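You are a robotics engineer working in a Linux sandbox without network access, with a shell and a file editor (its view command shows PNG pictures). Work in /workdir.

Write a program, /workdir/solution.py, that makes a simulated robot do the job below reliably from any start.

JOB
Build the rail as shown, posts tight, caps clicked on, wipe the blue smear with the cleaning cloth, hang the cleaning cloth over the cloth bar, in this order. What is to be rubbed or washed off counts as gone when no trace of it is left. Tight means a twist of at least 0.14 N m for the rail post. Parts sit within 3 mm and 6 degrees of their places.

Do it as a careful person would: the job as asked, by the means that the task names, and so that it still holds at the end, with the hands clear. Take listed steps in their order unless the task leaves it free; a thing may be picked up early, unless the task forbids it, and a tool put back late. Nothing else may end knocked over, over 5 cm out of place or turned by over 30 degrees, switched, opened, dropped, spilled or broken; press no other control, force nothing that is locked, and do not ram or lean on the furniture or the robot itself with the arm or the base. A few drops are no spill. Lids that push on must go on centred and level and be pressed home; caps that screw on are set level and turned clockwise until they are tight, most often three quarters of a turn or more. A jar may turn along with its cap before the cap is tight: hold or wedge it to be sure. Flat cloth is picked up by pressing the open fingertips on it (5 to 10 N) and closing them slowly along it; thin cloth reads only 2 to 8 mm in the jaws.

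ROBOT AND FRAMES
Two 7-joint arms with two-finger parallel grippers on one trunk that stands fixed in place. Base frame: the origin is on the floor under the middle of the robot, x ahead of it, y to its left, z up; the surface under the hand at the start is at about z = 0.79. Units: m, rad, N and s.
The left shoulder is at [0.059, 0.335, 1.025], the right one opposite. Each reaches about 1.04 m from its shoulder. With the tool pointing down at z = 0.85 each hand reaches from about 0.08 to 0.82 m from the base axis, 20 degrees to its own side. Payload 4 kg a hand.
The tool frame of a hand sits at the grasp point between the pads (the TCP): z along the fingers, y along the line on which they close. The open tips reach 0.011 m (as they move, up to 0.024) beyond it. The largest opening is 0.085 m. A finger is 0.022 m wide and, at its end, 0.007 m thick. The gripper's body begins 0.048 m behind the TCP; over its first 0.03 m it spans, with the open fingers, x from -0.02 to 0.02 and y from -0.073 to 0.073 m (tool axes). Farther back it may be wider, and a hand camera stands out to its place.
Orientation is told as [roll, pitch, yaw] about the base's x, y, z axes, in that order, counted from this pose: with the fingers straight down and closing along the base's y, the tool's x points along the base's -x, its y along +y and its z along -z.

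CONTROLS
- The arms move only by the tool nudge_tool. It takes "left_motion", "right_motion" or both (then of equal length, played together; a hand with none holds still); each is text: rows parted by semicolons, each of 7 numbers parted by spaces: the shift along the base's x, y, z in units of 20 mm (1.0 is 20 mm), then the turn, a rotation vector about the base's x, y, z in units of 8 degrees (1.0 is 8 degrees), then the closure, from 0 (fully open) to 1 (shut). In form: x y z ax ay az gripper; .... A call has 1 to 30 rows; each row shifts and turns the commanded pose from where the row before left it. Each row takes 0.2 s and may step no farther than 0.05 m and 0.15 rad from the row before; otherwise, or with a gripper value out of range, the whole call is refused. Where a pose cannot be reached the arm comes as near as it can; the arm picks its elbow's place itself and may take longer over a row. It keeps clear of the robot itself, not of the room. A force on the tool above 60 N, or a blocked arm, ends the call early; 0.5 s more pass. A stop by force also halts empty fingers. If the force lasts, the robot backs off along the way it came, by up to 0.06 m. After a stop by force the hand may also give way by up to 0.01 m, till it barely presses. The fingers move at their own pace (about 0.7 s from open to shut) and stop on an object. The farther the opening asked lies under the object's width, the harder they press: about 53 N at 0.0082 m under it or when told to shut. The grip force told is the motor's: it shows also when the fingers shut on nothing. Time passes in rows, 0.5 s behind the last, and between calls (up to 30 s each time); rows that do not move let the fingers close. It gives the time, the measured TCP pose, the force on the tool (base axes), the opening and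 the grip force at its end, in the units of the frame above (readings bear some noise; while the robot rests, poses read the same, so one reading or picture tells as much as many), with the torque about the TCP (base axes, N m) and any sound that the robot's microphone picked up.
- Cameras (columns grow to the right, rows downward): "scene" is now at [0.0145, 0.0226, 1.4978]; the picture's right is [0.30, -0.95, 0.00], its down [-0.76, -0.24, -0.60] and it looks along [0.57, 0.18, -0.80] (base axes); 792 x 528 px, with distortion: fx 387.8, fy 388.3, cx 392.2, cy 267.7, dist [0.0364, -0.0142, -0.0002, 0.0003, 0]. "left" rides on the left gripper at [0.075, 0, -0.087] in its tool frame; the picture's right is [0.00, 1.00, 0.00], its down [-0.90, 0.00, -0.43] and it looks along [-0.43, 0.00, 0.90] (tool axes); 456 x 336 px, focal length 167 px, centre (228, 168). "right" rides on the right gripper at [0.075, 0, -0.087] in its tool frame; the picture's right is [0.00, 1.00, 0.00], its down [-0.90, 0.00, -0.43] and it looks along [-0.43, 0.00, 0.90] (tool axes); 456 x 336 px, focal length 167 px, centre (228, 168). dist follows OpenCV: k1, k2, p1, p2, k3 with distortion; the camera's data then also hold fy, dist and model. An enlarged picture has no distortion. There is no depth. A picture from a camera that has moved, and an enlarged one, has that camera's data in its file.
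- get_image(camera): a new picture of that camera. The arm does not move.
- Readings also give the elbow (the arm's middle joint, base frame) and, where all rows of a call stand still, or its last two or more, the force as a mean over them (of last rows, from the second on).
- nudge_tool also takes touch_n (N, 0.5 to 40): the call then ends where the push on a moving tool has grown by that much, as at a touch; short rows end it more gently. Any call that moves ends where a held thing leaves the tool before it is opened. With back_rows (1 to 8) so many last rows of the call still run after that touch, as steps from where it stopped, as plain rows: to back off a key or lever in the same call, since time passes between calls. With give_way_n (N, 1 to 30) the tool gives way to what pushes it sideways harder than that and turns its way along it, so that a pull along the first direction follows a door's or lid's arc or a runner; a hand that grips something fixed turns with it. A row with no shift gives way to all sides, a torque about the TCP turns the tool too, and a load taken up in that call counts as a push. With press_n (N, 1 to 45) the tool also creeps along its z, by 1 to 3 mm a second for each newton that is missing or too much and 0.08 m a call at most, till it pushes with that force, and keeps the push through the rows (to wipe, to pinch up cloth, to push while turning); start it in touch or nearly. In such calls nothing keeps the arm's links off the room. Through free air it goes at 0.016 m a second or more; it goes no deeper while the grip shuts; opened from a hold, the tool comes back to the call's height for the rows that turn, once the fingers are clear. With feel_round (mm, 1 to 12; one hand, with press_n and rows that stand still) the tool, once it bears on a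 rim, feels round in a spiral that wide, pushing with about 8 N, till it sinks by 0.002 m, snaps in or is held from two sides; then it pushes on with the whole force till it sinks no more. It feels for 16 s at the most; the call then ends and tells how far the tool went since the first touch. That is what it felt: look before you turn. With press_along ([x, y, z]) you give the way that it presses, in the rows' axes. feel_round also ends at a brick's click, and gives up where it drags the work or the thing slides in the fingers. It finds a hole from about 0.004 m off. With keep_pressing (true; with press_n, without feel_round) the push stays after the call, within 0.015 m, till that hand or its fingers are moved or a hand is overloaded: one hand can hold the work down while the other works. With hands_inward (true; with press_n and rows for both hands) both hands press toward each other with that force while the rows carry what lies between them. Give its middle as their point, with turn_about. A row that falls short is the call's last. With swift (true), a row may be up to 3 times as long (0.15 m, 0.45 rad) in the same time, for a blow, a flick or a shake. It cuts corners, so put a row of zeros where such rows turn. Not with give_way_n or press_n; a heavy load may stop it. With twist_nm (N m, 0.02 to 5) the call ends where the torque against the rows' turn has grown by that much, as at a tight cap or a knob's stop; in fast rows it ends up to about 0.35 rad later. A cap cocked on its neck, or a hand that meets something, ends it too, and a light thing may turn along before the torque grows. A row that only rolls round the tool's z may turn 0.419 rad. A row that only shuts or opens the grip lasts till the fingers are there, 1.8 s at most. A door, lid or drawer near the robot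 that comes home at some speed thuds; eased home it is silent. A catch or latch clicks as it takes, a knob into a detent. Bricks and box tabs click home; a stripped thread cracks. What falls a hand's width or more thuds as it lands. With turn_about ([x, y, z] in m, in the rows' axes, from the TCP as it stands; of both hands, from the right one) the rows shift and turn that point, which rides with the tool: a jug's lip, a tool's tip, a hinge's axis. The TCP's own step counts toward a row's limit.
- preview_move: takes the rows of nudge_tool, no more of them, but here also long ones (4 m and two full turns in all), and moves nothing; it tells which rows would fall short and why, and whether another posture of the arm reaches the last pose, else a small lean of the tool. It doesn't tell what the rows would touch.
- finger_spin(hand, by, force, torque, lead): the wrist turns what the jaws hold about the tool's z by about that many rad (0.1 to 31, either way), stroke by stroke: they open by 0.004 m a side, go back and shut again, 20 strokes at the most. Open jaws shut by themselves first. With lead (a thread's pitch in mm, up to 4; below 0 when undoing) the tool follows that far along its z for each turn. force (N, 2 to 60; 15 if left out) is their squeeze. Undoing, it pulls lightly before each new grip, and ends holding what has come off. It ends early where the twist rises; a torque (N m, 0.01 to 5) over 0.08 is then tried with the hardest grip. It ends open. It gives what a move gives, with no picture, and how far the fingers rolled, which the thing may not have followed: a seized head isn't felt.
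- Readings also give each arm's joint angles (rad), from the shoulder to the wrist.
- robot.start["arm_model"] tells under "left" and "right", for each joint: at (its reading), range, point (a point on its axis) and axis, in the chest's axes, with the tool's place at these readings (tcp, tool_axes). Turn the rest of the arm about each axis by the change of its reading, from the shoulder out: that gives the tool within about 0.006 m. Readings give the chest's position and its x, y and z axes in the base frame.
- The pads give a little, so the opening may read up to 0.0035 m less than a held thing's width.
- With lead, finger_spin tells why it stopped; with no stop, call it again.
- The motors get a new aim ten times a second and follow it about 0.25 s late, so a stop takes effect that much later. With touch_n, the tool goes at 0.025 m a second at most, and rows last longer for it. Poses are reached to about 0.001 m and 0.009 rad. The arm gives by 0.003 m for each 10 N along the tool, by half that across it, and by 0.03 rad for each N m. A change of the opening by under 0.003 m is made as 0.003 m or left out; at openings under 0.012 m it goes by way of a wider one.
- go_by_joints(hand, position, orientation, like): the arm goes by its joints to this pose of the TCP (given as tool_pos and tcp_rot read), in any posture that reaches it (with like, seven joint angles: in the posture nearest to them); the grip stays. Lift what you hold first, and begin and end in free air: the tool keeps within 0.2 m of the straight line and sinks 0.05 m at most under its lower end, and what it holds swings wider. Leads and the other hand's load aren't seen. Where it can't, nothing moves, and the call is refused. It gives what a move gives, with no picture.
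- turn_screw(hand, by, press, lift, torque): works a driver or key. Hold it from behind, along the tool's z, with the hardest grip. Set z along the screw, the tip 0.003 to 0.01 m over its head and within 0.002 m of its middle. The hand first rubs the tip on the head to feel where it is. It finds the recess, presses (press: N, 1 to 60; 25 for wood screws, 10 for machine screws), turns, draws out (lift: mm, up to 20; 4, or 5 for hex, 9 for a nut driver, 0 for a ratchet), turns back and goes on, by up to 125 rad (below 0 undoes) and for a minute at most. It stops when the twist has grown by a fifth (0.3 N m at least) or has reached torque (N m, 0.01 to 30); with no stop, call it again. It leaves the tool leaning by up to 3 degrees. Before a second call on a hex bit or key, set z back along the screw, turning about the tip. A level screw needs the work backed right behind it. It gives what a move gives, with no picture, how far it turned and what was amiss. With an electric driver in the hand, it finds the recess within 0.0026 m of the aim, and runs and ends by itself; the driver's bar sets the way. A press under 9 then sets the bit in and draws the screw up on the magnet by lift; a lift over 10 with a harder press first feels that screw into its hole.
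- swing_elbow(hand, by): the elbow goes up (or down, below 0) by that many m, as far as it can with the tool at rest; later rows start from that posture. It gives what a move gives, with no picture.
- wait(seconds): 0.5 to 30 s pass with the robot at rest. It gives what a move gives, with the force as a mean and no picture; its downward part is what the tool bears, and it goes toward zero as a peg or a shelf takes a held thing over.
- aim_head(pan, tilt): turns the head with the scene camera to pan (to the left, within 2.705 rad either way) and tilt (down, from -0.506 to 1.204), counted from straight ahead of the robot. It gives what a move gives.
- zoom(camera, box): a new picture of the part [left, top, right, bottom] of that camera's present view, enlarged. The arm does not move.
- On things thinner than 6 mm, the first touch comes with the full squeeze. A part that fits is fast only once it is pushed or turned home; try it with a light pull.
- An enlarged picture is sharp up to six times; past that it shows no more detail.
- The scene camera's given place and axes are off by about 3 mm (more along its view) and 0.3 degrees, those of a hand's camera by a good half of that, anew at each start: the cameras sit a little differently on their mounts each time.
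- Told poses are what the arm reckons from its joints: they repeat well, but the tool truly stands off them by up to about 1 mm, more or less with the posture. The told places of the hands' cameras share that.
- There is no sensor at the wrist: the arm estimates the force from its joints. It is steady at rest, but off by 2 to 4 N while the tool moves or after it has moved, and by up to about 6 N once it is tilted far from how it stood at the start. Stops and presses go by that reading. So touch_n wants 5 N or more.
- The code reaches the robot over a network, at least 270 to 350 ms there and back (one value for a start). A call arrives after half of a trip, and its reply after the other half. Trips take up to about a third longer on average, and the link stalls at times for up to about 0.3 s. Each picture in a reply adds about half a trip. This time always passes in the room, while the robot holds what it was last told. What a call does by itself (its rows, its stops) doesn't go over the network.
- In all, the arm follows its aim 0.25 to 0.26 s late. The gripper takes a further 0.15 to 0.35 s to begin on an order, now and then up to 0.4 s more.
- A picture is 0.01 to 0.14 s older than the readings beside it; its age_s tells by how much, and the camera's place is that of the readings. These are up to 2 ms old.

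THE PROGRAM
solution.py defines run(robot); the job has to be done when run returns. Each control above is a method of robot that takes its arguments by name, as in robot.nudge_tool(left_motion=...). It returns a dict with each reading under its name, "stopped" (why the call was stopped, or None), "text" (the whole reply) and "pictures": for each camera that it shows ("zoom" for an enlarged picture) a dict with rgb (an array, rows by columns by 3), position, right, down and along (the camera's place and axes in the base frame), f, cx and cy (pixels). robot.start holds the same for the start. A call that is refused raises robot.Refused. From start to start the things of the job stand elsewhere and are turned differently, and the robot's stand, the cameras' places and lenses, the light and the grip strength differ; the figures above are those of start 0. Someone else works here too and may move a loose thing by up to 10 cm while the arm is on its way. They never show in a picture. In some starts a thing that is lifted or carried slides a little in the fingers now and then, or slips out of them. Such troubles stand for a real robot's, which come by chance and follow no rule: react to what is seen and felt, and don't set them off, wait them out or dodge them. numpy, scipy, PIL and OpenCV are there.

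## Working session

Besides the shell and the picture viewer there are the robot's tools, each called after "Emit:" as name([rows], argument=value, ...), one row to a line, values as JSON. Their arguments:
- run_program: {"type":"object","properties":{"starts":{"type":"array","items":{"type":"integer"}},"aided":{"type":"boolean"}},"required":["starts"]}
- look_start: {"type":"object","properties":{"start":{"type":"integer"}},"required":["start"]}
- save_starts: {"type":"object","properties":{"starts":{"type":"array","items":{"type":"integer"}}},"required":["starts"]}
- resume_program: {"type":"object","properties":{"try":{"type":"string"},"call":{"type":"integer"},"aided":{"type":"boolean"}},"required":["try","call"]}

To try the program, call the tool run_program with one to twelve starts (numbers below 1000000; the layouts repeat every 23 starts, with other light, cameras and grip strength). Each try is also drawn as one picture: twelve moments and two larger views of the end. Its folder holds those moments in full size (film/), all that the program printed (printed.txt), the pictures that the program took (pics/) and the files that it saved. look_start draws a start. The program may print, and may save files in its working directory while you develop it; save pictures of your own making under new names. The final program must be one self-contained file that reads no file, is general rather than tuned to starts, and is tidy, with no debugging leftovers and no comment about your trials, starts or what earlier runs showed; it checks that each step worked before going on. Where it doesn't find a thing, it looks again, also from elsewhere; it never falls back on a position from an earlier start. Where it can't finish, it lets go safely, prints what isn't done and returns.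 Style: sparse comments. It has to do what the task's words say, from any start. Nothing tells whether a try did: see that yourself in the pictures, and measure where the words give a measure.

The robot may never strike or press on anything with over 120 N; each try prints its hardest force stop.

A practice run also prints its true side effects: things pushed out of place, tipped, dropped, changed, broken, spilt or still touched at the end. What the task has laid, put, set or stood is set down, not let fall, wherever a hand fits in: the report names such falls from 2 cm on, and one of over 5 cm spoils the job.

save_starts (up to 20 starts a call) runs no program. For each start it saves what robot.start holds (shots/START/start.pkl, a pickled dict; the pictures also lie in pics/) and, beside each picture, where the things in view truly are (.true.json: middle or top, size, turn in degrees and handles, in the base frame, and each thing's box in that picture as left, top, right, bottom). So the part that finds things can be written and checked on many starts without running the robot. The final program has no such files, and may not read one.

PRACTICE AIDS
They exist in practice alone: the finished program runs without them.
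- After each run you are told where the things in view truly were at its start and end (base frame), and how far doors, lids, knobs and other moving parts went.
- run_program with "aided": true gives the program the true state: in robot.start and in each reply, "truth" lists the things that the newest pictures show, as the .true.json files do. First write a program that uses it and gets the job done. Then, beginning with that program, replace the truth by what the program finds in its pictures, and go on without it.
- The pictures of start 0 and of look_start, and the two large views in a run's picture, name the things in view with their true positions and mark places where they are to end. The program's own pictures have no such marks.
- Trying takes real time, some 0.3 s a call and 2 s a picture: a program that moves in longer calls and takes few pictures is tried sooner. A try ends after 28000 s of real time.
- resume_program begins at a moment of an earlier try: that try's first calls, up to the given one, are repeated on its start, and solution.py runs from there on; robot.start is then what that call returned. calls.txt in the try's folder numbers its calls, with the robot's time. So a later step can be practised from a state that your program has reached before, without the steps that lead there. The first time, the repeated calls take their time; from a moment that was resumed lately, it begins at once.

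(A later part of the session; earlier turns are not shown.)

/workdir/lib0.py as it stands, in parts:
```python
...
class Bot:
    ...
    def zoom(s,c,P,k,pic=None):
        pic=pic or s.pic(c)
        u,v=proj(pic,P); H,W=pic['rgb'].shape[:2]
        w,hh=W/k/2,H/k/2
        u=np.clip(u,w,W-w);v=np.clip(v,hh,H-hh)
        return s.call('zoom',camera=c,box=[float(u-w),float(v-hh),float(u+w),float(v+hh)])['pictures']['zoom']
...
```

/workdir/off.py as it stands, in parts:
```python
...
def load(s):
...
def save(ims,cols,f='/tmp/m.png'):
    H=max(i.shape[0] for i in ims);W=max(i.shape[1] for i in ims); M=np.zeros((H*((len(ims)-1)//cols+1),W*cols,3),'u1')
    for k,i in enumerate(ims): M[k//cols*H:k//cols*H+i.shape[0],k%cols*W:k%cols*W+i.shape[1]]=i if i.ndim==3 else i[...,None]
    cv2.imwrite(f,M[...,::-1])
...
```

```bash
cd /workdir && head -c 1500 runs/040_start4609/calls.txt; echo; ls runs/040_start*/film.png
```

```text
1 0.2 s get_image
2 0.6 s get_image
3 1.1 s get_image
4 2.5 s nudge_tool
5 10.7 s go_by_joints
6 11.7 s nudge_tool
7 15.6 s nudge_tool
8 16.8 s nudge_tool
9 24.9 s go_by_joints
10 26.0 s nudge_tool
11 26.3 s zoom
12 28.7 s zoom
13 29.1 s zoom
14 29.7 s zoom
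15 30.2 s zoom
16 30.8 s zoom
17 31.3 s zoom
18 33.5 s zoom
19 33.9 s zoom
20 34.5 s zoom
21 35.0 s zoom
22 36.3 s nudge_tool
23 40.1 s nudge_tool
24 42.8 s nudge_tool
25 43.1 s zoom
26 43.6 s zoom
27 46.6 s nudge_tool
28 46.9 s zoom
29 47.4 s zoom
30 51.4 s nudge_tool
31 51.7 s zoom
32 52.1 s zoom
33 56.1 s nudge_tool
34 56.4 s zoom
35 56.9 s zoom
36 59.3 s nudge_tool
37 59.6 s zoom
38 60.1 s zoom
39 63.9 s nudge_tool
40 67.9 s nudge_tool
41 71.3 s nudge_tool
42 71.6 s zoom
43 72.1 s zoom
44 75.1 s nudge_tool
45 75.4 s zoom
46 75.8 s zoom
47 79.8 s nudge_tool
48 80.2 s zoom
49 80.6 s zoom
50 84.6 s nudge_tool
51 84.9 s zoom
52 85.3 s zoom
53 87.7 s nudge_tool
54 88.0 s zoom
55 88.5 s zoom
56 92.2 s nudge_tool
57 92.5 s zoom
58 92.9 s zoom
59 93.5 s zoom
60 94.0 s zoom
61 94.5 s zoom
62 95.0 s zoom
63 96.3 s zoom
64 96.7 s zoom
65 97.2 s zoom
66 97.7 s zoom
67 103.6 s zoom
68 104.1 s zoom
69 104.6 s zoom
70 105.1 s zoom
71 106.5 s nudge_tool
72 106.9 s zoom
73 107.3 s zoom
74 110.6 s nudge_tool
75 110.9 s zoom
76 111.4 s zoom
77 114.0 s nudge_tool
78 118.5 s nudge_tool
79 118.8 s zoom
80 119.2 s zoom
81 119.7 s zoom
82 120.1 s zoom
83 123.4 s nudge_tool
84 125.5 s nudge_tool
85 127.5 s nudge_tool
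86 132.5 s nudge_tool
87 1
runs/040_start4601/film.png
runs/040_start4603/film.png
runs/040_start4605/film.png
runs/040_start4607/film.png
runs/040_start4609/film.png
runs/040_start4611/film.png
runs/040_start4613/film.png
runs/040_start4615/film.png
runs/040_start4617/film.png
runs/040_start4619/film.png
runs/040_start4621/film.png
runs/040_start4622/film.png
```

```bash
cd /workdir && for d in runs/039_* runs/040_*; do echo "$d waits: $(grep wait $d/calls.txt | awk '{printf "%s@%ss ",$1,$2}') spins: $(grep -c finger_spin $d/calls.txt) joints: $(grep -c go_by_joints $d/calls.txt)"; done
python3 - <<'E'
from PIL import Image, ImageDraw
import glob
fs=sorted(glob.glob('/workdir/runs/040_start*/film.png'))
W=Image.new('RGB',(4*480,3*400))
for k,f in enumerate(fs):
    im=Image.open(f).convert('RGB')
    t=im.crop((320*3+10,400,320*4-10,600)).resize((480,320),Image.LANCZOS)
    t=im.crop((240,680,560,900)).resize((480,330),Image.LANCZOS)
    W.paste(t,(k%4*480,k//4*400+30)); ImageDraw.Draw(W).text((k%4*480+5,k//4*400+10),f.split('/')[-2])
W.save('/workdir/ends040.png')
E
```

```text
runs/039_start238 waits: 431@831.6s  spins: 4 joints: 2
runs/039_start241 waits: 502@1023.6s  spins: 4 joints: 2
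runs/040_start4601 waits: 479@929.1s  spins: 4 joints: 2
runs/040_start4603 waits: 456@893.5s  spins: 4 joints: 2
runs/040_start4605 waits: 441@874.0s  spins: 4 joints: 3
runs/040_start4607 waits: 439@889.4s  spins: 4 joints: 2
runs/040_start4609 waits: 540@961.9s  spins: 4 joints: 2
runs/040_start4611 waits: 552@1086.6s  spins: 4 joints: 2
runs/040_start4613 waits: 90@138.1s 459@884.1s  spins: 4 joints: 2
runs/040_start4615 waits: 452@877.2s  spins: 4 joints: 2
runs/040_start4617 waits: 453@927.9s  spins: 5 joints: 2
runs/040_start4619 waits: 432@904.8s  spins: 4 joints: 2
runs/040_start4621 waits: 458@894.2s  spins: 4 joints: 2
runs/040_start4622 waits: 93@139.2s 499@954.4s  spins: 4 joints: 2
```

View /workdir/ends040.png

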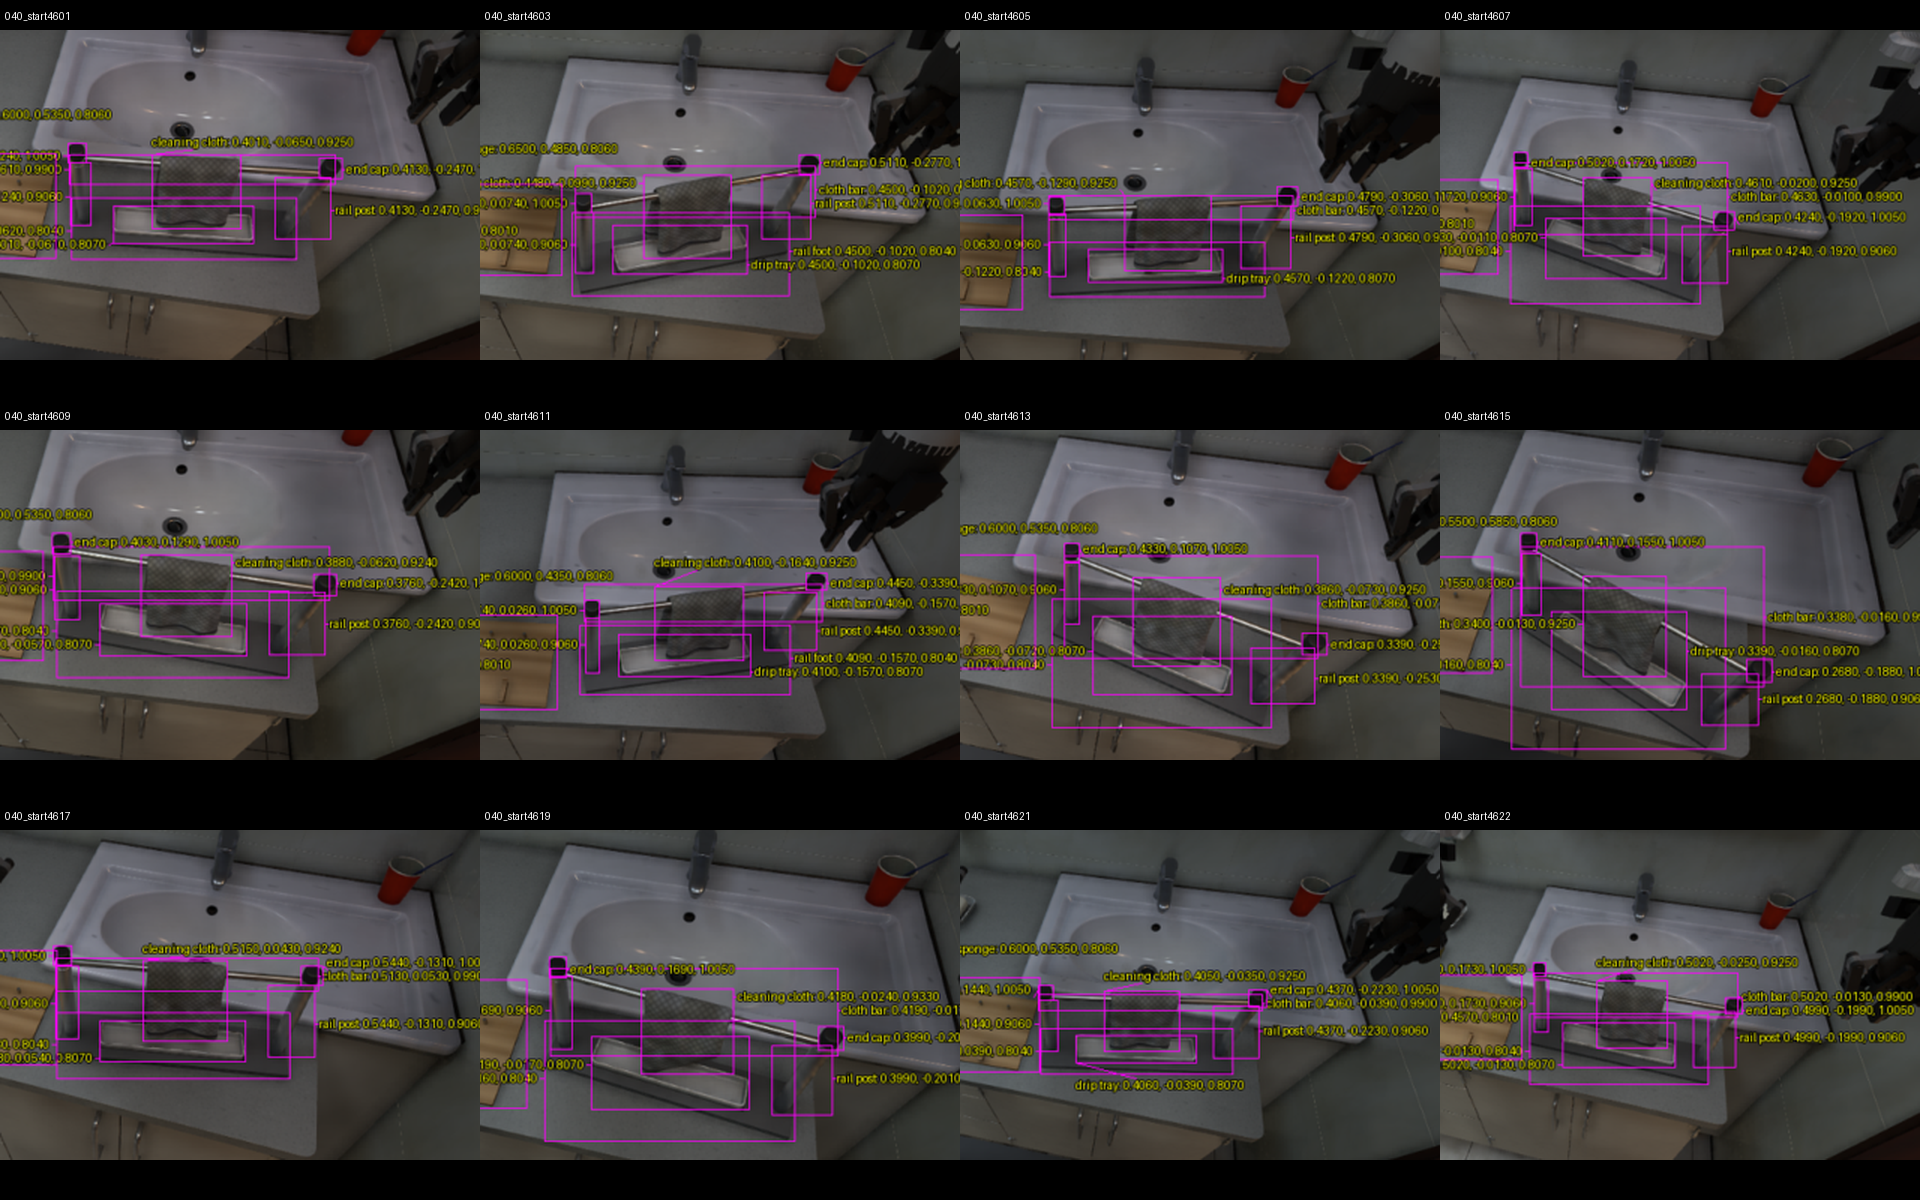

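Emit:
run_program(starts=[9200,9202,9204,9206,9208,9210,9212,9214,9216,9218,9220])

```text
start 9200: the program ran to its end; ended at 844 s after 431 calls; force stops 0; side effects: none; picture: runs/041_start9200/film.png
truly, at the start (base frame, m): rail foot middle [0.428, 0.052, 0.804], turned -82.0 degrees; cloth bar middle [0.33, 0.51, 0.814], turned -90.0 degrees; drip tray middle [0.394, 0.51, 0.807], turned -90.0 degrees; rail post middle [0.458, 0.44, 0.899], turned -90.0 degrees; end cap middle [0.482, 0.483, 0.806], turned -96.0 degrees; rail post middle [0.458, 0.37, 0.899], turned -90.0 degrees; end cap middle [0.286, 0.539, 0.798], turned 90.0 degrees; cleaning cloth middle [0.764, -0.301, 0.808], its own corners [[0.797, -0.313, 0.801], [0.784, -0.337, 0.812], [0.721, -0.325, 0.81], [0.714, -0.312, 0.798]], 15% lying open; blue smear middle [0.655, -0.285, 0.794], turned -90.0 degrees; parts board middle [0.4, 0.51, 0.801], turned -90.0 degrees
truly, at the end (base frame, m): rail foot middle [0.429, 0.052, 0.804], turned -82.0 degrees; cloth bar middle [0.429, 0.052, 0.99], turned -83.0 degrees; drip tray middle [0.428, 0.052, 0.807], turned -82.0 degrees; rail post middle [0.404, 0.236, 0.906], turned -110.0 degrees; end cap middle [0.453, -0.132, 1.005], turned -102.0 degrees; rail post middle [0.453, -0.132, 0.906], turned -142.0 degrees; end cap middle [0.404, 0.236, 1.005], turned 63.0 degrees; cleaning cloth middle [0.432, 0.033, 0.925], its own corners [[0.422, 0.071, 0.841], [0.421, 0.046, 0.841], [0.423, -0.02, 0.853], [0.451, -0.003, 0.837]], 6% lying open; blue smear middle [0.655, -0.285, 0.794], turned -90.0 degrees; parts board middle [0.4, 0.51, 0.801], turned -90.0 degrees
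truly, parts that move: top drawer slides from 0 (shut) to 420 (open) mm: 0 at the start, 0 to 0 on the way, 0 at the end; middle drawer slides from 0 (shut) to 420 (open) mm: 0 at the start, 0 to 0 on the way, 0 at the end; flip plug turns from 0 (shut) to 90 (open) degrees: 90 at the start, 90 to 90 on the way, 90 at the end; right cupboard door turns from 0 (shut) to 100 (open) degrees: 0 at the start, 0 to 0 on the way, 0 at the end; tap lever turns from 0 (shut) to 24 (open) degrees: -0 at the start, -0 to -0 on the way, -0 at the end
The rail is built, the smear is wiped off and the cloth hangs over the bar.

start 9202: the program ran to its end; ended at 871 s after 431 calls; force stops 0; side effects: none; picture: runs/041_start9202/film.png
truly, at the start (base frame, m): rail foot middle [0.417, -0.119, 0.804], turned -94.0 degrees; cloth bar middle [0.33, 0.36, 0.814], turned -90.0 degrees; drip tray middle [0.394, 0.36, 0.807], turned -90.0 degrees; rail post middle [0.458, 0.29, 0.899], turned -90.0 degrees; end cap middle [0.481, 0.452, 0.806], turned -4.0 degrees; rail post middle [0.458, 0.22, 0.899], turned -90.0 degrees; end cap middle [0.463, 0.174, 0.806], turned 149.0 degrees; cleaning cloth middle [0.764, -0.451, 0.808], its own corners [[0.797, -0.463, 0.801], [0.784, -0.487, 0.812], [0.721, -0.475, 0.81], [0.714, -0.462, 0.798]], 15% lying open; blue smear middle [0.655, -0.435, 0.794], turned -90.0 degrees
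truly, at the end (base frame, m): rail foot middle [0.417, -0.119, 0.804], turned -93.0 degrees; cloth bar middle [0.417, -0.119, 0.99], turned -93.0 degrees; drip tray middle [0.417, -0.119, 0.807], turned -94.0 degrees; rail post middle [0.428, 0.067, 0.906], turned -121.0 degrees; end cap middle [0.406, -0.305, 1.005], turned -130.0 degrees; rail post middle [0.406, -0.305, 0.906], turned -107.0 degrees; end cap middle [0.428, 0.067, 1.005], turned 142.0 degrees; cleaning cloth middle [0.416, -0.128, 0.924], its own corners [[0.414, -0.093, 0.841], [0.41, -0.106, 0.841], [0.399, -0.175, 0.85], [0.43, -0.169, 0.84]], 6% lying open; blue smear middle [0.655, -0.435, 0.794], turned -90.0 degrees; parts board middle [0.4, 0.36, 0.801], turned -90.0 degrees; sponge middle [0.6, 0.485, 0.806]
truly, parts that move: top drawer slides from 0 (shut) to 420 (open) mm: 0 at the start, 0 to 0 on the way, 0 at the end; middle drawer slides from 0 (shut) to 420 (open) mm: 0 at the start, 0 to 0 on the way, 0 at the end; flip plug turns from 0 (shut) to 90 (open) degrees: 90 at the start, 90 to 90 on the way, 90 at the end; right cupboard door turns from 0 (shut) to 100 (open) degrees: 0 at the start, 0 to 0 on the way, 0 at the end; left cupboard door turns from 0 (shut) to 100 (open) degrees: 0 at the start, 0 to 0 on the way, 0 at the end; tap lever turns from 0 (shut) to 24 (open) degrees: -0 at the start, -0 to -0 on the way, -0 at the end
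The rail is built, the smear is wiped off and the cloth hangs over the bar.

start 9204: the program ran to its end; ended at 869 s after 440 calls; force stops 0; side effects: none; picture: runs/041_start9204/film.png
truly, at the start (base frame, m): rail foot middle [0.455, 0.046, 0.804], turned 87.0 degrees; cloth bar middle [0.38, 0.51, 0.814], turned -90.0 degrees; drip tray middle [0.441, 0.413, 0.807], turned 87.0 degrees; rail post middle [0.508, 0.44, 0.899], turned -90.0 degrees; end cap middle [0.335, 0.567, 0.798], turned -67.0 degrees; rail post middle [0.508, 0.37, 0.899], turned -90.0 degrees; end cap middle [0.509, 0.624, 0.806], turned 54.0 degrees; cleaning cloth middle [0.814, -0.301, 0.808], its own corners [[0.847, -0.313, 0.801], [0.834, -0.337, 0.812], [0.771, -0.325, 0.81], [0.764, -0.311, 0.798]], 15% lying open; blue smear middle [0.705, -0.285, 0.794], turned -90.0 degrees; parts board middle [0.45, 0.51, 0.801], turned -90.0 degrees
truly, at the end (base frame, m): rail foot middle [0.455, 0.045, 0.804], turned 87.0 degrees; cloth bar middle [0.455, 0.045, 0.99], turned -93.0 degrees; drip tray middle [0.455, 0.046, 0.807], turned 87.0 degrees; rail post middle [0.465, 0.231, 0.906], turned -121.0 degrees; end cap middle [0.465, 0.231, 1.005], turned -91.0 degrees; rail post middle [0.445, -0.14, 0.906], turned -131.0 degrees; end cap middle [0.445, -0.14, 1.005], turned -32.0 degrees; cleaning cloth middle [0.454, 0.035, 0.925], its own corners [[0.452, 0.071, 0.843], [0.452, 0.052, 0.839], [0.435, -0.013, 0.849], [0.47, -0.004, 0.841]], 6% lying open; blue smear middle [0.705, -0.285, 0.794], turned -90.0 degrees; parts board middle [0.45, 0.51, 0.801], turned -90.0 degrees
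truly, parts that move: top drawer slides from 0 (shut) to 420 (open) mm: 0 at the start, 0 to 0 on the way, 0 at the end; middle drawer slides from 0 (shut) to 420 (open) mm: 0 at the start, 0 to 0 on the way, 0 at the end; flip plug turns from 0 (shut) to 90 (open) degrees: 90 at the start, 90 to 90 on the way, 90 at the end; left cupboard door turns from 0 (shut) to 100 (open) degrees: 0 at the start, 0 to 0 on the way, 0 at the end; right cupboard door turns from 0 (shut) to 100 (open) degrees: 0 at the start, 0 to 0 on the way, 0 at the end; tap lever turns from 0 (shut) to 24 (open) degrees: -0 at the start, -0 to -0 on the way, -0 at the end; right mirror door turns from 0 (shut) to 105 (open) degrees: 0 at the start, 0 to 0 on the way, 0 at the end
The rail is built, the smear is wiped off and the cloth hangs over the bar.

start 9206: the program ran to its end; ended at 943 s after 467 calls; force stops 0; side effects: none; picture: runs/041_start9206/film.png
truly, at the start (base frame, m): rail foot middle [0.436, -0.132, 0.804], turned 68.0 degrees; cloth bar middle [0.38, 0.36, 0.814], turned -90.0 degrees; drip tray middle [0.444, 0.36, 0.807], turned -90.0 degrees; rail post middle [0.508, 0.29, 0.899], turned -90.0 degrees; end cap middle [0.562, 0.406, 0.798], turned -122.0 degrees; rail post middle [0.508, 0.22, 0.899], turned -90.0 degrees; end cap middle [0.488, 0.146, 0.803], turned -7.0 degrees; cleaning cloth middle [0.814, -0.451, 0.808], its own corners [[0.847, -0.463, 0.801], [0.834, -0.487, 0.812], [0.771, -0.475, 0.81], [0.764, -0.462, 0.798]], 15% lying open; blue smear middle [0.705, -0.435, 0.794], turned -90.0 degrees; parts board middle [0.45, 0.36, 0.801], turned -90.0 degrees
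truly, at the end (base frame, m): rail foot middle [0.436, -0.132, 0.804], turned 68.0 degrees; cloth bar middle [0.436, -0.132, 0.99], turned -112.0 degrees; drip tray middle [0.436, -0.131, 0.807], turned -112.0 degrees; rail post middle [0.505, 0.041, 0.906], turned -110.0 degrees; end cap middle [0.367, -0.305, 1.005], turned 14.0 degrees; rail post middle [0.367, -0.305, 0.906], turned -95.0 degrees; end cap middle [0.505, 0.041, 1.005], turned -69.0 degrees; cleaning cloth middle [0.428, -0.145, 0.957], its own corners [[0.448, -0.139, 0.867], [0.446, -0.147, 0.977], [0.427, -0.143, 0.962], [0.441, -0.212, 0.881]], 11% lying open; blue smear middle [0.705, -0.435, 0.794], turned -90.0 degrees; parts board middle [0.45, 0.36, 0.801], turned -90.0 degrees; sponge middle [0.65, 0.485, 0.806]
truly, parts that move: right mirror door turns from 0 (shut) to 105 (open) degrees: 0 at the start, 0 to 0 on the way, 0 at the end; top drawer slides from 0 (shut) to 420 (open) mm: 0 at the start, 0 to 0 on the way, 0 at the end; middle drawer slides from 0 (shut) to 420 (open) mm: 0 at the start, 0 to 0 on the way, 0 at the end; right cupboard door turns from 0 (shut) to 100 (open) degrees: 0 at the start, 0 to 0 on the way, 0 at the end; flip plug turns from 0 (shut) to 90 (open) degrees: 90 at the start, 90 to 90 on the way, 90 at the end; left cupboard door turns from 0 (shut) to 100 (open) degrees: 0 at the start, 0 to 0 on the way, 0 at the end; tap lever turns from 0 (shut) to 24 (open) degrees: -0 at the start, -0 to -0 on the way, -0 at the end
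The rail is built, the smear is wiped off and the cloth hangs over the bar.

start 9208: the program ran to its end; ended at 864 s after 437 calls; force stops 0; side effects: none; picture: runs/041_start9208/film.png
truly, at the start (base frame, m): rail foot middle [0.401, -0.042, 0.804], turned -99.0 degrees; cloth bar middle [0.33, 0.41, 0.814], turned -90.0 degrees; drip tray middle [0.394, 0.41, 0.807], turned -90.0 degrees; rail post middle [0.458, 0.34, 0.899], turned -90.0 degrees; end cap middle [0.386, 0.231, 0.806], turned -57.0 degrees; rail post middle [0.458, 0.27, 0.899], turned -90.0 degrees; end cap middle [0.452, 0.498, 0.806], turned 86.0 degrees; cleaning cloth middle [0.764, -0.401, 0.808], its own corners [[0.797, -0.413, 0.801], [0.784, -0.437, 0.812], [0.721, -0.425, 0.81], [0.714, -0.412, 0.798]], 15% lying open; blue smear middle [0.655, -0.385, 0.794], turned -90.0 degrees; parts board middle [0.4, 0.41, 0.801], turned -90.0 degrees
truly, at the end (base frame, m): rail foot middle [0.402, -0.042, 0.804], turned -99.0 degrees; cloth bar middle [0.402, -0.042, 0.99], turned -99.0 degrees; drip tray middle [0.402, -0.042, 0.807], turned -99.0 degrees; rail post middle [0.431, 0.142, 0.906], turned -112.0 degrees; end cap middle [0.372, -0.226, 1.005], turned -17.0 degrees; rail post middle [0.372, -0.226, 0.906], turned -142.0 degrees; end cap middle [0.431, 0.142, 1.005], turned 36.0 degrees; cleaning cloth middle [0.401, -0.046, 0.925], its own corners [[0.402, -0.009, 0.84], [0.394, -0.027, 0.842], [0.379, -0.094, 0.853], [0.413, -0.086, 0.837]], 6% lying open; blue smear middle [0.655, -0.385, 0.794], turned -90.0 degrees; parts board middle [0.4, 0.41, 0.801], turned -90.0 degrees; sponge middle [0.6, 0.535, 0.806]
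truly, parts that move: top drawer slides from 0 (shut) to 420 (open) mm: 0 at the start, 0 to 0 on the way, 0 at the end; middle drawer slides from 0 (shut) to 420 (open) mm: 0 at the start, 0 to 0 on the way, 0 at the end; flip plug turns from 0 (shut) to 90 (open) degrees: 90 at the start, 90 to 90 on the way, 90 at the end; right cupboard door turns from 0 (shut) to 100 (open) degrees: 0 at the start, 0 to 0 on the way, 0 at the end; left cupboard door turns from 0 (shut) to 100 (open) degrees: 0 at the start, 0 to 0 on the way, 0 at the end; tap lever turns from 0 (shut) to 24 (open) degrees: -0 at the start, -0 to -0 on the way, -0 at the end
The rail is built, the smear is wiped off and the cloth hangs over the bar.

start 9210: the program ran to its end; ended at 900 s after 454 calls; force stops 0; side effects: none; picture: runs/041_start9210/film.png
truly, at the start (base frame, m): rail foot middle [0.434, -0.122, 0.804], turned 89.0 degrees; cloth bar middle [0.369, 0.356, 0.814], turned -89.0 degrees; drip tray middle [0.433, 0.358, 0.807], turned -89.0 degrees; rail post middle [0.499, 0.289, 0.899], turned -89.0 degrees; end cap middle [0.548, 0.397, 0.798], turned 17.0 degrees; rail post middle [0.5, 0.219, 0.899], turned -89.0 degrees; end cap middle [0.544, 0.504, 0.798], turned -70.0 degrees; cleaning cloth middle [0.814, -0.451, 0.808], its own corners [[0.847, -0.463, 0.801], [0.834, -0.487, 0.812], [0.771, -0.475, 0.81], [0.764, -0.462, 0.798]], 15% lying open; blue smear middle [0.705, -0.435, 0.794], turned -90.0 degrees; parts board middle [0.439, 0.358, 0.801], turned -89.0 degrees
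truly, at the end (base frame, m): rail foot middle [0.435, -0.123, 0.804], turned 89.0 degrees; cloth bar middle [0.434, -0.123, 0.99], turned -91.0 degrees; drip tray middle [0.434, -0.123, 0.807], turned -91.0 degrees; rail post middle [0.439, 0.063, 0.906], turned -119.0 degrees; end cap middle [0.43, -0.309, 1.005], turned -179.0 degrees; rail post middle [0.43, -0.309, 0.906], turned -165.0 degrees; end cap middle [0.439, 0.063, 1.005], turned -38.0 degrees; cleaning cloth middle [0.434, -0.122, 0.925], its own corners [[0.43, -0.084, 0.843], [0.427, -0.103, 0.839], [0.42, -0.172, 0.849], [0.449, -0.16, 0.841]], 6% lying open; blue smear middle [0.705, -0.435, 0.794], turned -90.0 degrees; parts board middle [0.439, 0.358, 0.801], turned -89.0 degrees; sponge middle [0.65, 0.485, 0.806]
truly, parts that move: right mirror door turns from 0 (shut) to 105 (open) degrees: 0 at the start, 0 to 0 on the way, 0 at the end; top drawer slides from 0 (shut) to 420 (open) mm: 0 at the start, 0 to 0 on the way, 0 at the end; middle drawer slides from 0 (shut) to 420 (open) mm: 0 at the start, 0 to 0 on the way, 0 at the end; right cupboard door turns from 0 (shut) to 100 (open) degrees: 0 at the start, 0 to 0 on the way, 0 at the end; flip plug turns from 0 (shut) to 90 (open) degrees: 90 at the start, 90 to 90 on the way, 90 at the end; tap lever turns from 0 (shut) to 24 (open) degrees: -0 at the start, -0 to -0 on the way, -0 at the end
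The rail is built, the smear is wiped off and the cloth hangs over the bar.

start 9212: the program ran to its end; ended at 948 s after 473 calls; force stops 0; side effects: none; picture: runs/041_start9212/film.png
truly, at the start (base frame, m): rail foot middle [0.435, -0.057, 0.804], turned -94.0 degrees; cloth bar middle [0.324, 0.402, 0.814], turned -87.0 degrees; drip tray middle [0.388, 0.406, 0.807], turned -87.0 degrees; rail post middle [0.455, 0.339, 0.899], turned -87.0 degrees; end cap middle [0.47, 0.196, 0.803], turned -134.0 degrees; rail post middle [0.459, 0.27, 0.899], turned -87.0 degrees; cleaning cloth middle [0.764, -0.401, 0.808], its own corners [[0.797, -0.413, 0.801], [0.784, -0.437, 0.812], [0.721, -0.425, 0.81], [0.714, -0.412, 0.798]], 15% lying open; blue smear middle [0.655, -0.385, 0.794], turned -90.0 degrees; parts board middle [0.394, 0.406, 0.801], turned -87.0 degrees
truly, at the end (base frame, m): rail foot middle [0.434, -0.056, 0.804], turned -94.0 degrees; cloth bar middle [0.435, -0.056, 0.99], turned -94.0 degrees; drip tray middle [0.435, -0.057, 0.807], turned -94.0 degrees; rail post middle [0.447, 0.129, 0.906], turned -107.0 degrees; end cap middle [0.422, -0.242, 1.005], turned -124.0 degrees; rail post middle [0.422, -0.242, 0.906], turned -137.0 degrees; end cap middle [0.447, 0.129, 1.005], turned -140.0 degrees; cleaning cloth middle [0.433, -0.07, 0.942], its own corners [[0.443, -0.037, 0.855], [0.444, -0.064, 0.973], [0.44, -0.069, 0.945], [0.455, -0.11, 0.854]], 8% lying open; blue smear middle [0.655, -0.385, 0.794], turned -90.0 degrees; parts board middle [0.394, 0.406, 0.801], turned -87.0 degrees; sponge middle [0.6, 0.535, 0.806]
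truly, parts that move: right mirror door turns from 0 (shut) to 105 (open) degrees: 0 at the start, 0 to 0 on the way, 0 at the end; flip plug turns from 0 (shut) to 90 (open) degrees: 90 at the start, 90 to 90 on the way, 90 at the end; top drawer slides from 0 (shut) to 420 (open) mm: 0 at the start, 0 to 0 on the way, 0 at the end; right cupboard door turns from 0 (shut) to 100 (open) degrees: 0 at the start, 0 to 0 on the way, 0 at the end; middle drawer slides from 0 (shut) to 420 (open) mm: 0 at the start, 0 to 0 on the way, 0 at the end; left cupboard door turns from 0 (shut) to 100 (open) degrees: 0 at the start, 0 to 0 on the way, 0 at the end; tap lever turns from 0 (shut) to 24 (open) degrees: -0 at the start, -0 to -0 on the way, -0 at the end
The rail is built, the smear is wiped off and the cloth hangs over the bar.

start 9214: the program ran to its end; ended at 893 s after 438 calls; force stops 0; side effects: none; picture: runs/041_start9214/film.png
truly, at the start (base frame, m): rail foot middle [0.333, -0.128, 0.804], turned -102.0 degrees; cloth bar middle [0.269, 0.359, 0.814], turned -89.0 degrees; drip tray middle [0.333, 0.36, 0.807], turned -89.0 degrees; rail post middle [0.398, 0.292, 0.899], turned -89.0 degrees; end cap middle [0.445, 0.421, 0.798], turned -54.0 degrees; rail post middle [0.4, 0.222, 0.899], turned -89.0 degrees; end cap middle [0.371, 0.145, 0.803], turned 151.0 degrees; cleaning cloth middle [0.714, -0.451, 0.808], its own corners [[0.747, -0.463, 0.801], [0.734, -0.487, 0.812], [0.671, -0.475, 0.81], [0.664, -0.462, 0.798]], 15% lying open; blue smear middle [0.605, -0.435, 0.794], turned -90.0 degrees; parts board middle [0.339, 0.36, 0.801], turned -89.0 degrees
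truly, at the end (base frame, m): rail foot middle [0.332, -0.129, 0.804], turned -101.0 degrees; cloth bar middle [0.333, -0.129, 0.99], turned -101.0 degrees; drip tray middle [0.332, -0.129, 0.807], turned -101.0 degrees; rail post middle [0.369, 0.054, 0.906], turned -114.0 degrees; end cap middle [0.369, 0.054, 1.005], turned -38.0 degrees; rail post middle [0.295, -0.311, 0.906], turned -114.0 degrees; end cap middle [0.295, -0.311, 1.005], turned 157.0 degrees; cleaning cloth middle [0.333, -0.13, 0.925], its own corners [[0.335, -0.099, 0.847], [0.33, -0.106, 0.833], [0.31, -0.175, 0.844], [0.341, -0.171, 0.845]], 6% lying open; blue smear middle [0.605, -0.435, 0.794], turned -90.0 degrees; parts board middle [0.339, 0.36, 0.801], turned -89.0 degrees; sponge middle [0.55, 0.485, 0.806]
truly, parts that move: top drawer slides from 0 (shut) to 420 (open) mm: 0 at the start, 0 to 0 on the way, 0 at the end; right cupboard door turns from 0 (shut) to 100 (open) degrees: 0 at the start, 0 to 0 on the way, 0 at the end; flip plug turns from 0 (shut) to 90 (open) degrees: 90 at the start, 90 to 90 on the way, 90 at the end; middle drawer slides from 0 (shut) to 420 (open) mm: 0 at the start, 0 to 0 on the way, 0 at the end; left cupboard door turns from 0 (shut) to 100 (open) degrees: 0 at the start, 0 to 0 on the way, 0 at the end; tap lever turns from 0 (shut) to 24 (open) degrees: -0 at the start, -0 to -0 on the way, -0 at the end
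The rail is built, the smear is wiped off and the cloth hangs over the bar.

start 9216: the program ran to its end; ended at 927 s after 483 calls; force stops 0; side effects: none; picture: runs/041_start9216/film.png
truly, at the start (base frame, m): rail foot middle [0.499, -0.003, 0.804], turned -104.0 degrees; cloth bar middle [0.411, 0.456, 0.814], turned -89.0 degrees; drip tray middle [0.475, 0.457, 0.807], turned -89.0 degrees; rail post middle [0.54, 0.389, 0.899], turned -89.0 degrees; end cap middle [0.56, 0.246, 0.803], turned 57.0 degrees; rail post middle [0.542, 0.319, 0.899], turned -89.0 degrees; end cap middle [0.559, 0.598, 0.806], turned -141.0 degrees; cleaning cloth middle [0.864, -0.351, 0.808], its own corners [[0.897, -0.363, 0.801], [0.884, -0.387, 0.812], [0.821, -0.375, 0.81], [0.814, -0.361, 0.798]], 15% lying open; blue smear middle [0.755, -0.335, 0.794], turned -90.0 degrees; parts board middle [0.481, 0.457, 0.801], turned -89.0 degrees; leaflet middle [0.495, 0.897, 0.923], turned -92.0 degrees
truly, at the end (base frame, m): rail foot middle [0.499, -0.003, 0.804], turned -103.0 degrees; cloth bar middle [0.499, -0.003, 0.99], turned -103.0 degrees; drip tray middle [0.499, -0.003, 0.807], turned -103.0 degrees; rail post middle [0.542, 0.178, 0.906], turned -100.0 degrees; end cap middle [0.542, 0.178, 1.005], turned 45.0 degrees; rail post middle [0.456, -0.184, 0.906], turned -131.0 degrees; end cap middle [0.456, -0.184, 1.005], turned 136.0 degrees; cleaning cloth middle [0.497, -0.009, 0.925], its own corners [[0.502, 0.028, 0.847], [0.494, 0.009, 0.835], [0.472, -0.051, 0.844], [0.504, -0.051, 0.845]], 6% lying open; parts board middle [0.481, 0.457, 0.801], turned -89.0 degrees
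truly, parts that move: top drawer slides from 0 (shut) to 420 (open) mm: 0 at the start, 0 to 0 on the way, 0 at the end; middle drawer slides from 0 (shut) to 420 (open) mm: 0 at the start, 0 to 0 on the way, 0 at the end; flip plug turns from 0 (shut) to 90 (open) degrees: 90 at the start, 90 to 90 on the way, 90 at the end; right cupboard door turns from 0 (shut) to 100 (open) degrees: 0 at the start, 0 to 0 on the way, 0 at the end; left cupboard door turns from 0 (shut) to 100 (open) degrees: 0 at the start, 0 to 0 on the way, 0 at the end; tap lever turns from 0 (shut) to 24 (open) degrees: -0 at the start, -0 to -0 on the way, -0 at the end; right mirror door turns from 0 (shut) to 105 (open) degrees: 0 at the start, 0 to 0 on the way, 0 at the end
The rail is built, the smear is wiped off and the cloth hangs over the bar.

start 9218: the program ran to its end; ended at 930 s after 454 calls; force stops 0; side effects: none; picture: runs/041_start9218/film.png
truly, at the start (base frame, m): rail foot middle [0.454, -0.054, 0.804], turned 91.0 degrees; cloth bar middle [0.38, 0.41, 0.814], turned -90.0 degrees; drip tray middle [0.444, 0.41, 0.807], turned -90.0 degrees; rail post middle [0.508, 0.34, 0.899], turned -90.0 degrees; end cap middle [0.562, 0.526, 0.802], turned 78.0 degrees; rail post middle [0.508, 0.27, 0.899], turned -90.0 degrees; end cap middle [0.532, 0.382, 0.806], turned -124.0 degrees; cleaning cloth middle [0.814, -0.401, 0.808], its own corners [[0.847, -0.413, 0.801], [0.834, -0.437, 0.812], [0.771, -0.425, 0.81], [0.764, -0.412, 0.798]], 15% lying open; blue smear middle [0.705, -0.385, 0.794], turned -90.0 degrees; parts board middle [0.45, 0.41, 0.801], turned -90.0 degrees
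truly, at the end (base frame, m): rail foot middle [0.454, -0.054, 0.804], turned 91.0 degrees; cloth bar middle [0.454, -0.054, 0.99], turned -89.0 degrees; drip tray middle [0.454, -0.055, 0.807], turned -89.0 degrees; rail post middle [0.451, 0.132, 0.906], turned -117.0 degrees; end cap middle [0.451, 0.132, 1.005], turned -12.0 degrees; rail post middle [0.456, -0.24, 0.906], turned -131.0 degrees; end cap middle [0.456, -0.24, 1.005], turned -117.0 degrees; cleaning cloth middle [0.453, -0.056, 0.925], its own corners [[0.449, -0.023, 0.846], [0.443, -0.037, 0.837], [0.436, -0.103, 0.846], [0.471, -0.098, 0.844]], 6% lying open; blue smear middle [0.705, -0.385, 0.794], turned -90.0 degrees; parts board middle [0.45, 0.41, 0.801], turned -90.0 degrees
truly, parts that move: top drawer slides from 0 (shut) to 420 (open) mm: 0 at the start, 0 to 0 on the way, 0 at the end; middle drawer slides from 0 (shut) to 420 (open) mm: 0 at the start, 0 to 0 on the way, 0 at the end; flip plug turns from 0 (shut) to 90 (open) degrees: 90 at the start, 90 to 90 on the way, 90 at the end; right cupboard door turns from 0 (shut) to 100 (open) degrees: 0 at the start, 0 to 0 on the way, 0 at the end; tap lever turns from 0 (shut) to 24 (open) degrees: -0 at the start, -0 to -0 on the way, -0 at the end
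The rail is built, the smear is wiped off and the cloth hangs over the bar.

start 9220: the program ran to its end; ended at 879 s after 464 calls; force stops 0; side effects: none; picture: runs/041_start9220/film.png
truly, at the start (base frame, m): rail foot middle [0.477, -0.075, 0.804], turned -87.0 degrees; cloth bar middle [0.38, 0.41, 0.814], turned -90.0 degrees; drip tray middle [0.444, 0.41, 0.807], turned -90.0 degrees; rail post middle [0.508, 0.34, 0.899], turned -90.0 degrees; end cap middle [0.561, 0.374, 0.798], turned -88.0 degrees; rail post middle [0.508, 0.27, 0.899], turned -90.0 degrees; end cap middle [0.542, 0.478, 0.806], turned -54.0 degrees; cleaning cloth middle [0.814, -0.401, 0.808], its own corners [[0.847, -0.413, 0.801], [0.834, -0.437, 0.812], [0.771, -0.425, 0.81], [0.764, -0.412, 0.798]], 15% lying open; blue smear middle [0.705, -0.385, 0.794], turned -90.0 degrees; parts board middle [0.45, 0.41, 0.801], turned -90.0 degrees
truly, at the end (base frame, m): rail foot middle [0.477, -0.075, 0.804], turned -87.0 degrees; cloth bar middle [0.477, -0.075, 0.99], turned -87.0 degrees; drip tray middle [0.477, -0.075, 0.807], turned -87.0 degrees; rail post middle [0.466, 0.111, 0.906], turned -114.0 degrees; end cap middle [0.466, 0.111, 1.005], turned -121.0 degrees; rail post middle [0.488, -0.261, 0.906], turned -144.0 degrees; end cap middle [0.488, -0.261, 1.005], turned -177.0 degrees; cleaning cloth middle [0.477, -0.091, 0.921], its own corners [[0.48, -0.06, 0.877], [0.477, -0.067, 0.809], [0.473, -0.142, 0.81], [0.501, -0.126, 0.879]], 6% lying open; blue smear middle [0.705, -0.385, 0.794], turned -90.0 degrees; parts board middle [0.45, 0.41, 0.801], turned -90.0 degrees
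truly, parts that move: right mirror door turns from 0 (shut) to 105 (open) degrees: 0 at the start, 0 to 0 on the way, 0 at the end; top drawer slides from 0 (shut) to 420 (open) mm: 0 at the start, 0 to 0 on the way, 0 at the end; middle drawer slides from 0 (shut) to 420 (open) mm: 0 at the start, 0 to 0 on the way, 0 at the end; flip plug turns from 0 (shut) to 90 (open) degrees: 90 at the start, 90 to 90 on the way, 90 at the end; right cupboard door turns from 0 (shut) to 100 (open) degrees: 0 at the start, 0 to 0 on the way, 0 at the end; tap lever turns from 0 (shut) to 24 (open) degrees: -0 at the start, -0 to -0 on the way, -0 at the end
The rail is built, the smear is wiped off and the cloth hangs over the bar.
```

```bash
cd /workdir; md5sum solution.py; for d in runs/041_*; do echo "$d waits: $(grep wait $d/calls.txt | awk '{printf "%s@%ss ",$1,$2}') spins: $(grep -c finger_spin $d/calls.txt) pics: $(ls $d/pics 2>/dev/null| grep -c png)"; done; ls runs/041_start9220/pics | tail -16; tail -32 runs/041_start9220/calls.txt | tr '\n' ';'; cat $(ls runs/041_start9220/pics/*.json | tail -1)
```

```text
917173372ceab17caa11414e6ada3925  solution.py
runs/041_start9200 waits: 430@843.0s  spins: 4 pics: 223
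runs/041_start9202 waits: 430@870.2s  spins: 4 pics: 218
runs/041_start9204 waits: 439@868.3s  spins: 4 pics: 223
runs/041_start9206 waits: 466@942.1s  spins: 4 pics: 233
runs/041_start9208 waits: 436@863.4s  spins: 4 pics: 223
runs/041_start9210 waits: 453@898.9s  spins: 4 pics: 231
runs/041_start9212 waits: 472@947.8s  spins: 4 pics: 231
runs/041_start9214 waits: 437@892.3s  spins: 4 pics: 224
runs/041_start9216 waits: 482@926.4s  spins: 4 pics: 240
runs/041_start9218 waits: 453@929.4s  spins: 4 pics: 231
runs/041_start9220 waits: 463@878.7s  spins: 4 pics: 248
483_zoom.json
483_zoom.png
490_zoom.json
490_zoom.png
497_zoom.json
497_zoom.png
498_zoom.json
498_zoom.png
500_zoom.json
500_zoom.png
501_zoom.json
501_zoom.png
502_zoom.json
502_zoom.png
509_zoom.json
509_zoom.png
433 814.5 s zoom;434 815.0 s zoom;435 815.5 s zoom;436 818.3 s nudge_tool;437 822.1 s nudge_tool;438 823.7 s nudge_tool;439 827.1 s nudge_tool;440 827.4 s zoom;441 829.6 s nudge_tool;442 832.8 s nudge_tool;443 838.6 s nudge_tool;444 840.0 s nudge_tool;445 842.1 s nudge_tool;446 842.4 s zoom;447 844.0 s nudge_tool;448 846.2 s nudge_tool;449 849.5 s nudge_tool;450 851.3 s nudge_tool;451 852.6 s nudge_tool;452 855.3 s nudge_tool;453 855.6 s zoom;454 856.0 s zoom;455 861.0 s nudge_tool;456 861.2 s zoom;457 861.7 s zoom;458 862.3 s zoom;459 865.3 s nudge_tool;460 868.5 s nudge_tool;461 869.9 s nudge_tool;462 873.9 s nudge_tool;463 878.7 s wait;464 879.0 s zoom;{"position": [0.0144, 0.0219, 1.4975], "right": [0.2968, -0.9549, 0.0], "down": [-0.766, -0.2381, -0.5971], "along": [0.5702, 0.1772, -0.8022], "f": 886.7, "cx": 116.1, "cy": 245.5, "age_s": 0.023}
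```

```bash
cd /workdir && cat > fin.py <<'E'
import glob, json, sys, numpy as np
from PIL import Image, ImageDraw
sm={9200:(.655,-.285),9202:(.655,-.435),9204:(.705,-.285),9206:(.705,-.435),9208:(.655,-.385),9210:(.705,-.435),9212:(.655,-.385),9214:(.605,-.435),9216:(.755,-.335),9218:(.705,-.385),9220:(.705,-.385)}
import cv2
A=Image.new('RGB',(6*320,2*2*190)); B=Image.new('RGB',(4*480,3*330))
for k,(s,(x,y)) in enumerate(sm.items()):
    fs=sorted(glob.glob(f'runs/041_start{s}/pics/*zoom.json'))
    g=np.stack(np.broadcast_arrays(x+np.linspace(.045,-.045,170)[:,None], y+np.linspace(.045,-.045,170)[None], .794),-1)
    good=[]
    for f in fs:
        c=json.load(open(f)); R=np.array([c['right'],c['down'],c['along']]); l=(g-c['position'])@R.T
        uv=l[...,:2]/l[...,2:]*c['f']+(c['cx'],c['cy'])
        w,h=Image.open(f[:-4]+'png').size
        if (l[...,2]>0).all() and (uv[40:-40,40:-40]>0).all() and (uv[40:-40,40:-40]<(w,h)).all(): good.append((f,uv,l[85,85,2]))
    near=[q for q in good if q[2]<0.35]
    before=[q for q in good if q[2]>0.6][0]
    cand=near[-2] if len(near)>1 else near[-1]
    for j,q in enumerate((cand,near[-1])):
        im=cv2.remap(np.array(Image.open(q[0][:-4]+'png').convert('RGB')),q[1].astype(np.float32),None,cv2.INTER_LINEAR)
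        im=np.clip(im*(170/np.median(im)),0,255).astype(np.uint8)
        A.paste(Image.fromarray(im),(k%6*320+40,k//6*380+j*185+15)); ImageDraw.Draw(A).text((k%6*320+40,k//6*380+j*185+3),f'{s} {q[0][-13:-10]} '+('earlier','after wipe')[j])
    im=Image.open(fs[-1][:-4]+'png').convert('RGB').resize((480,320)); im=Image.fromarray(np.clip(np.array(im)*1.6,0,255).astype(np.uint8))
    B.paste(im,(k%4*480,k//4*330+10)); ImageDraw.Draw(B).text((k%4*480+3,k//4*330),str(s))
A.save('smear041.png'); B.save('hang041.png')
E
python3 fin.py
```

```text
(no output)
```

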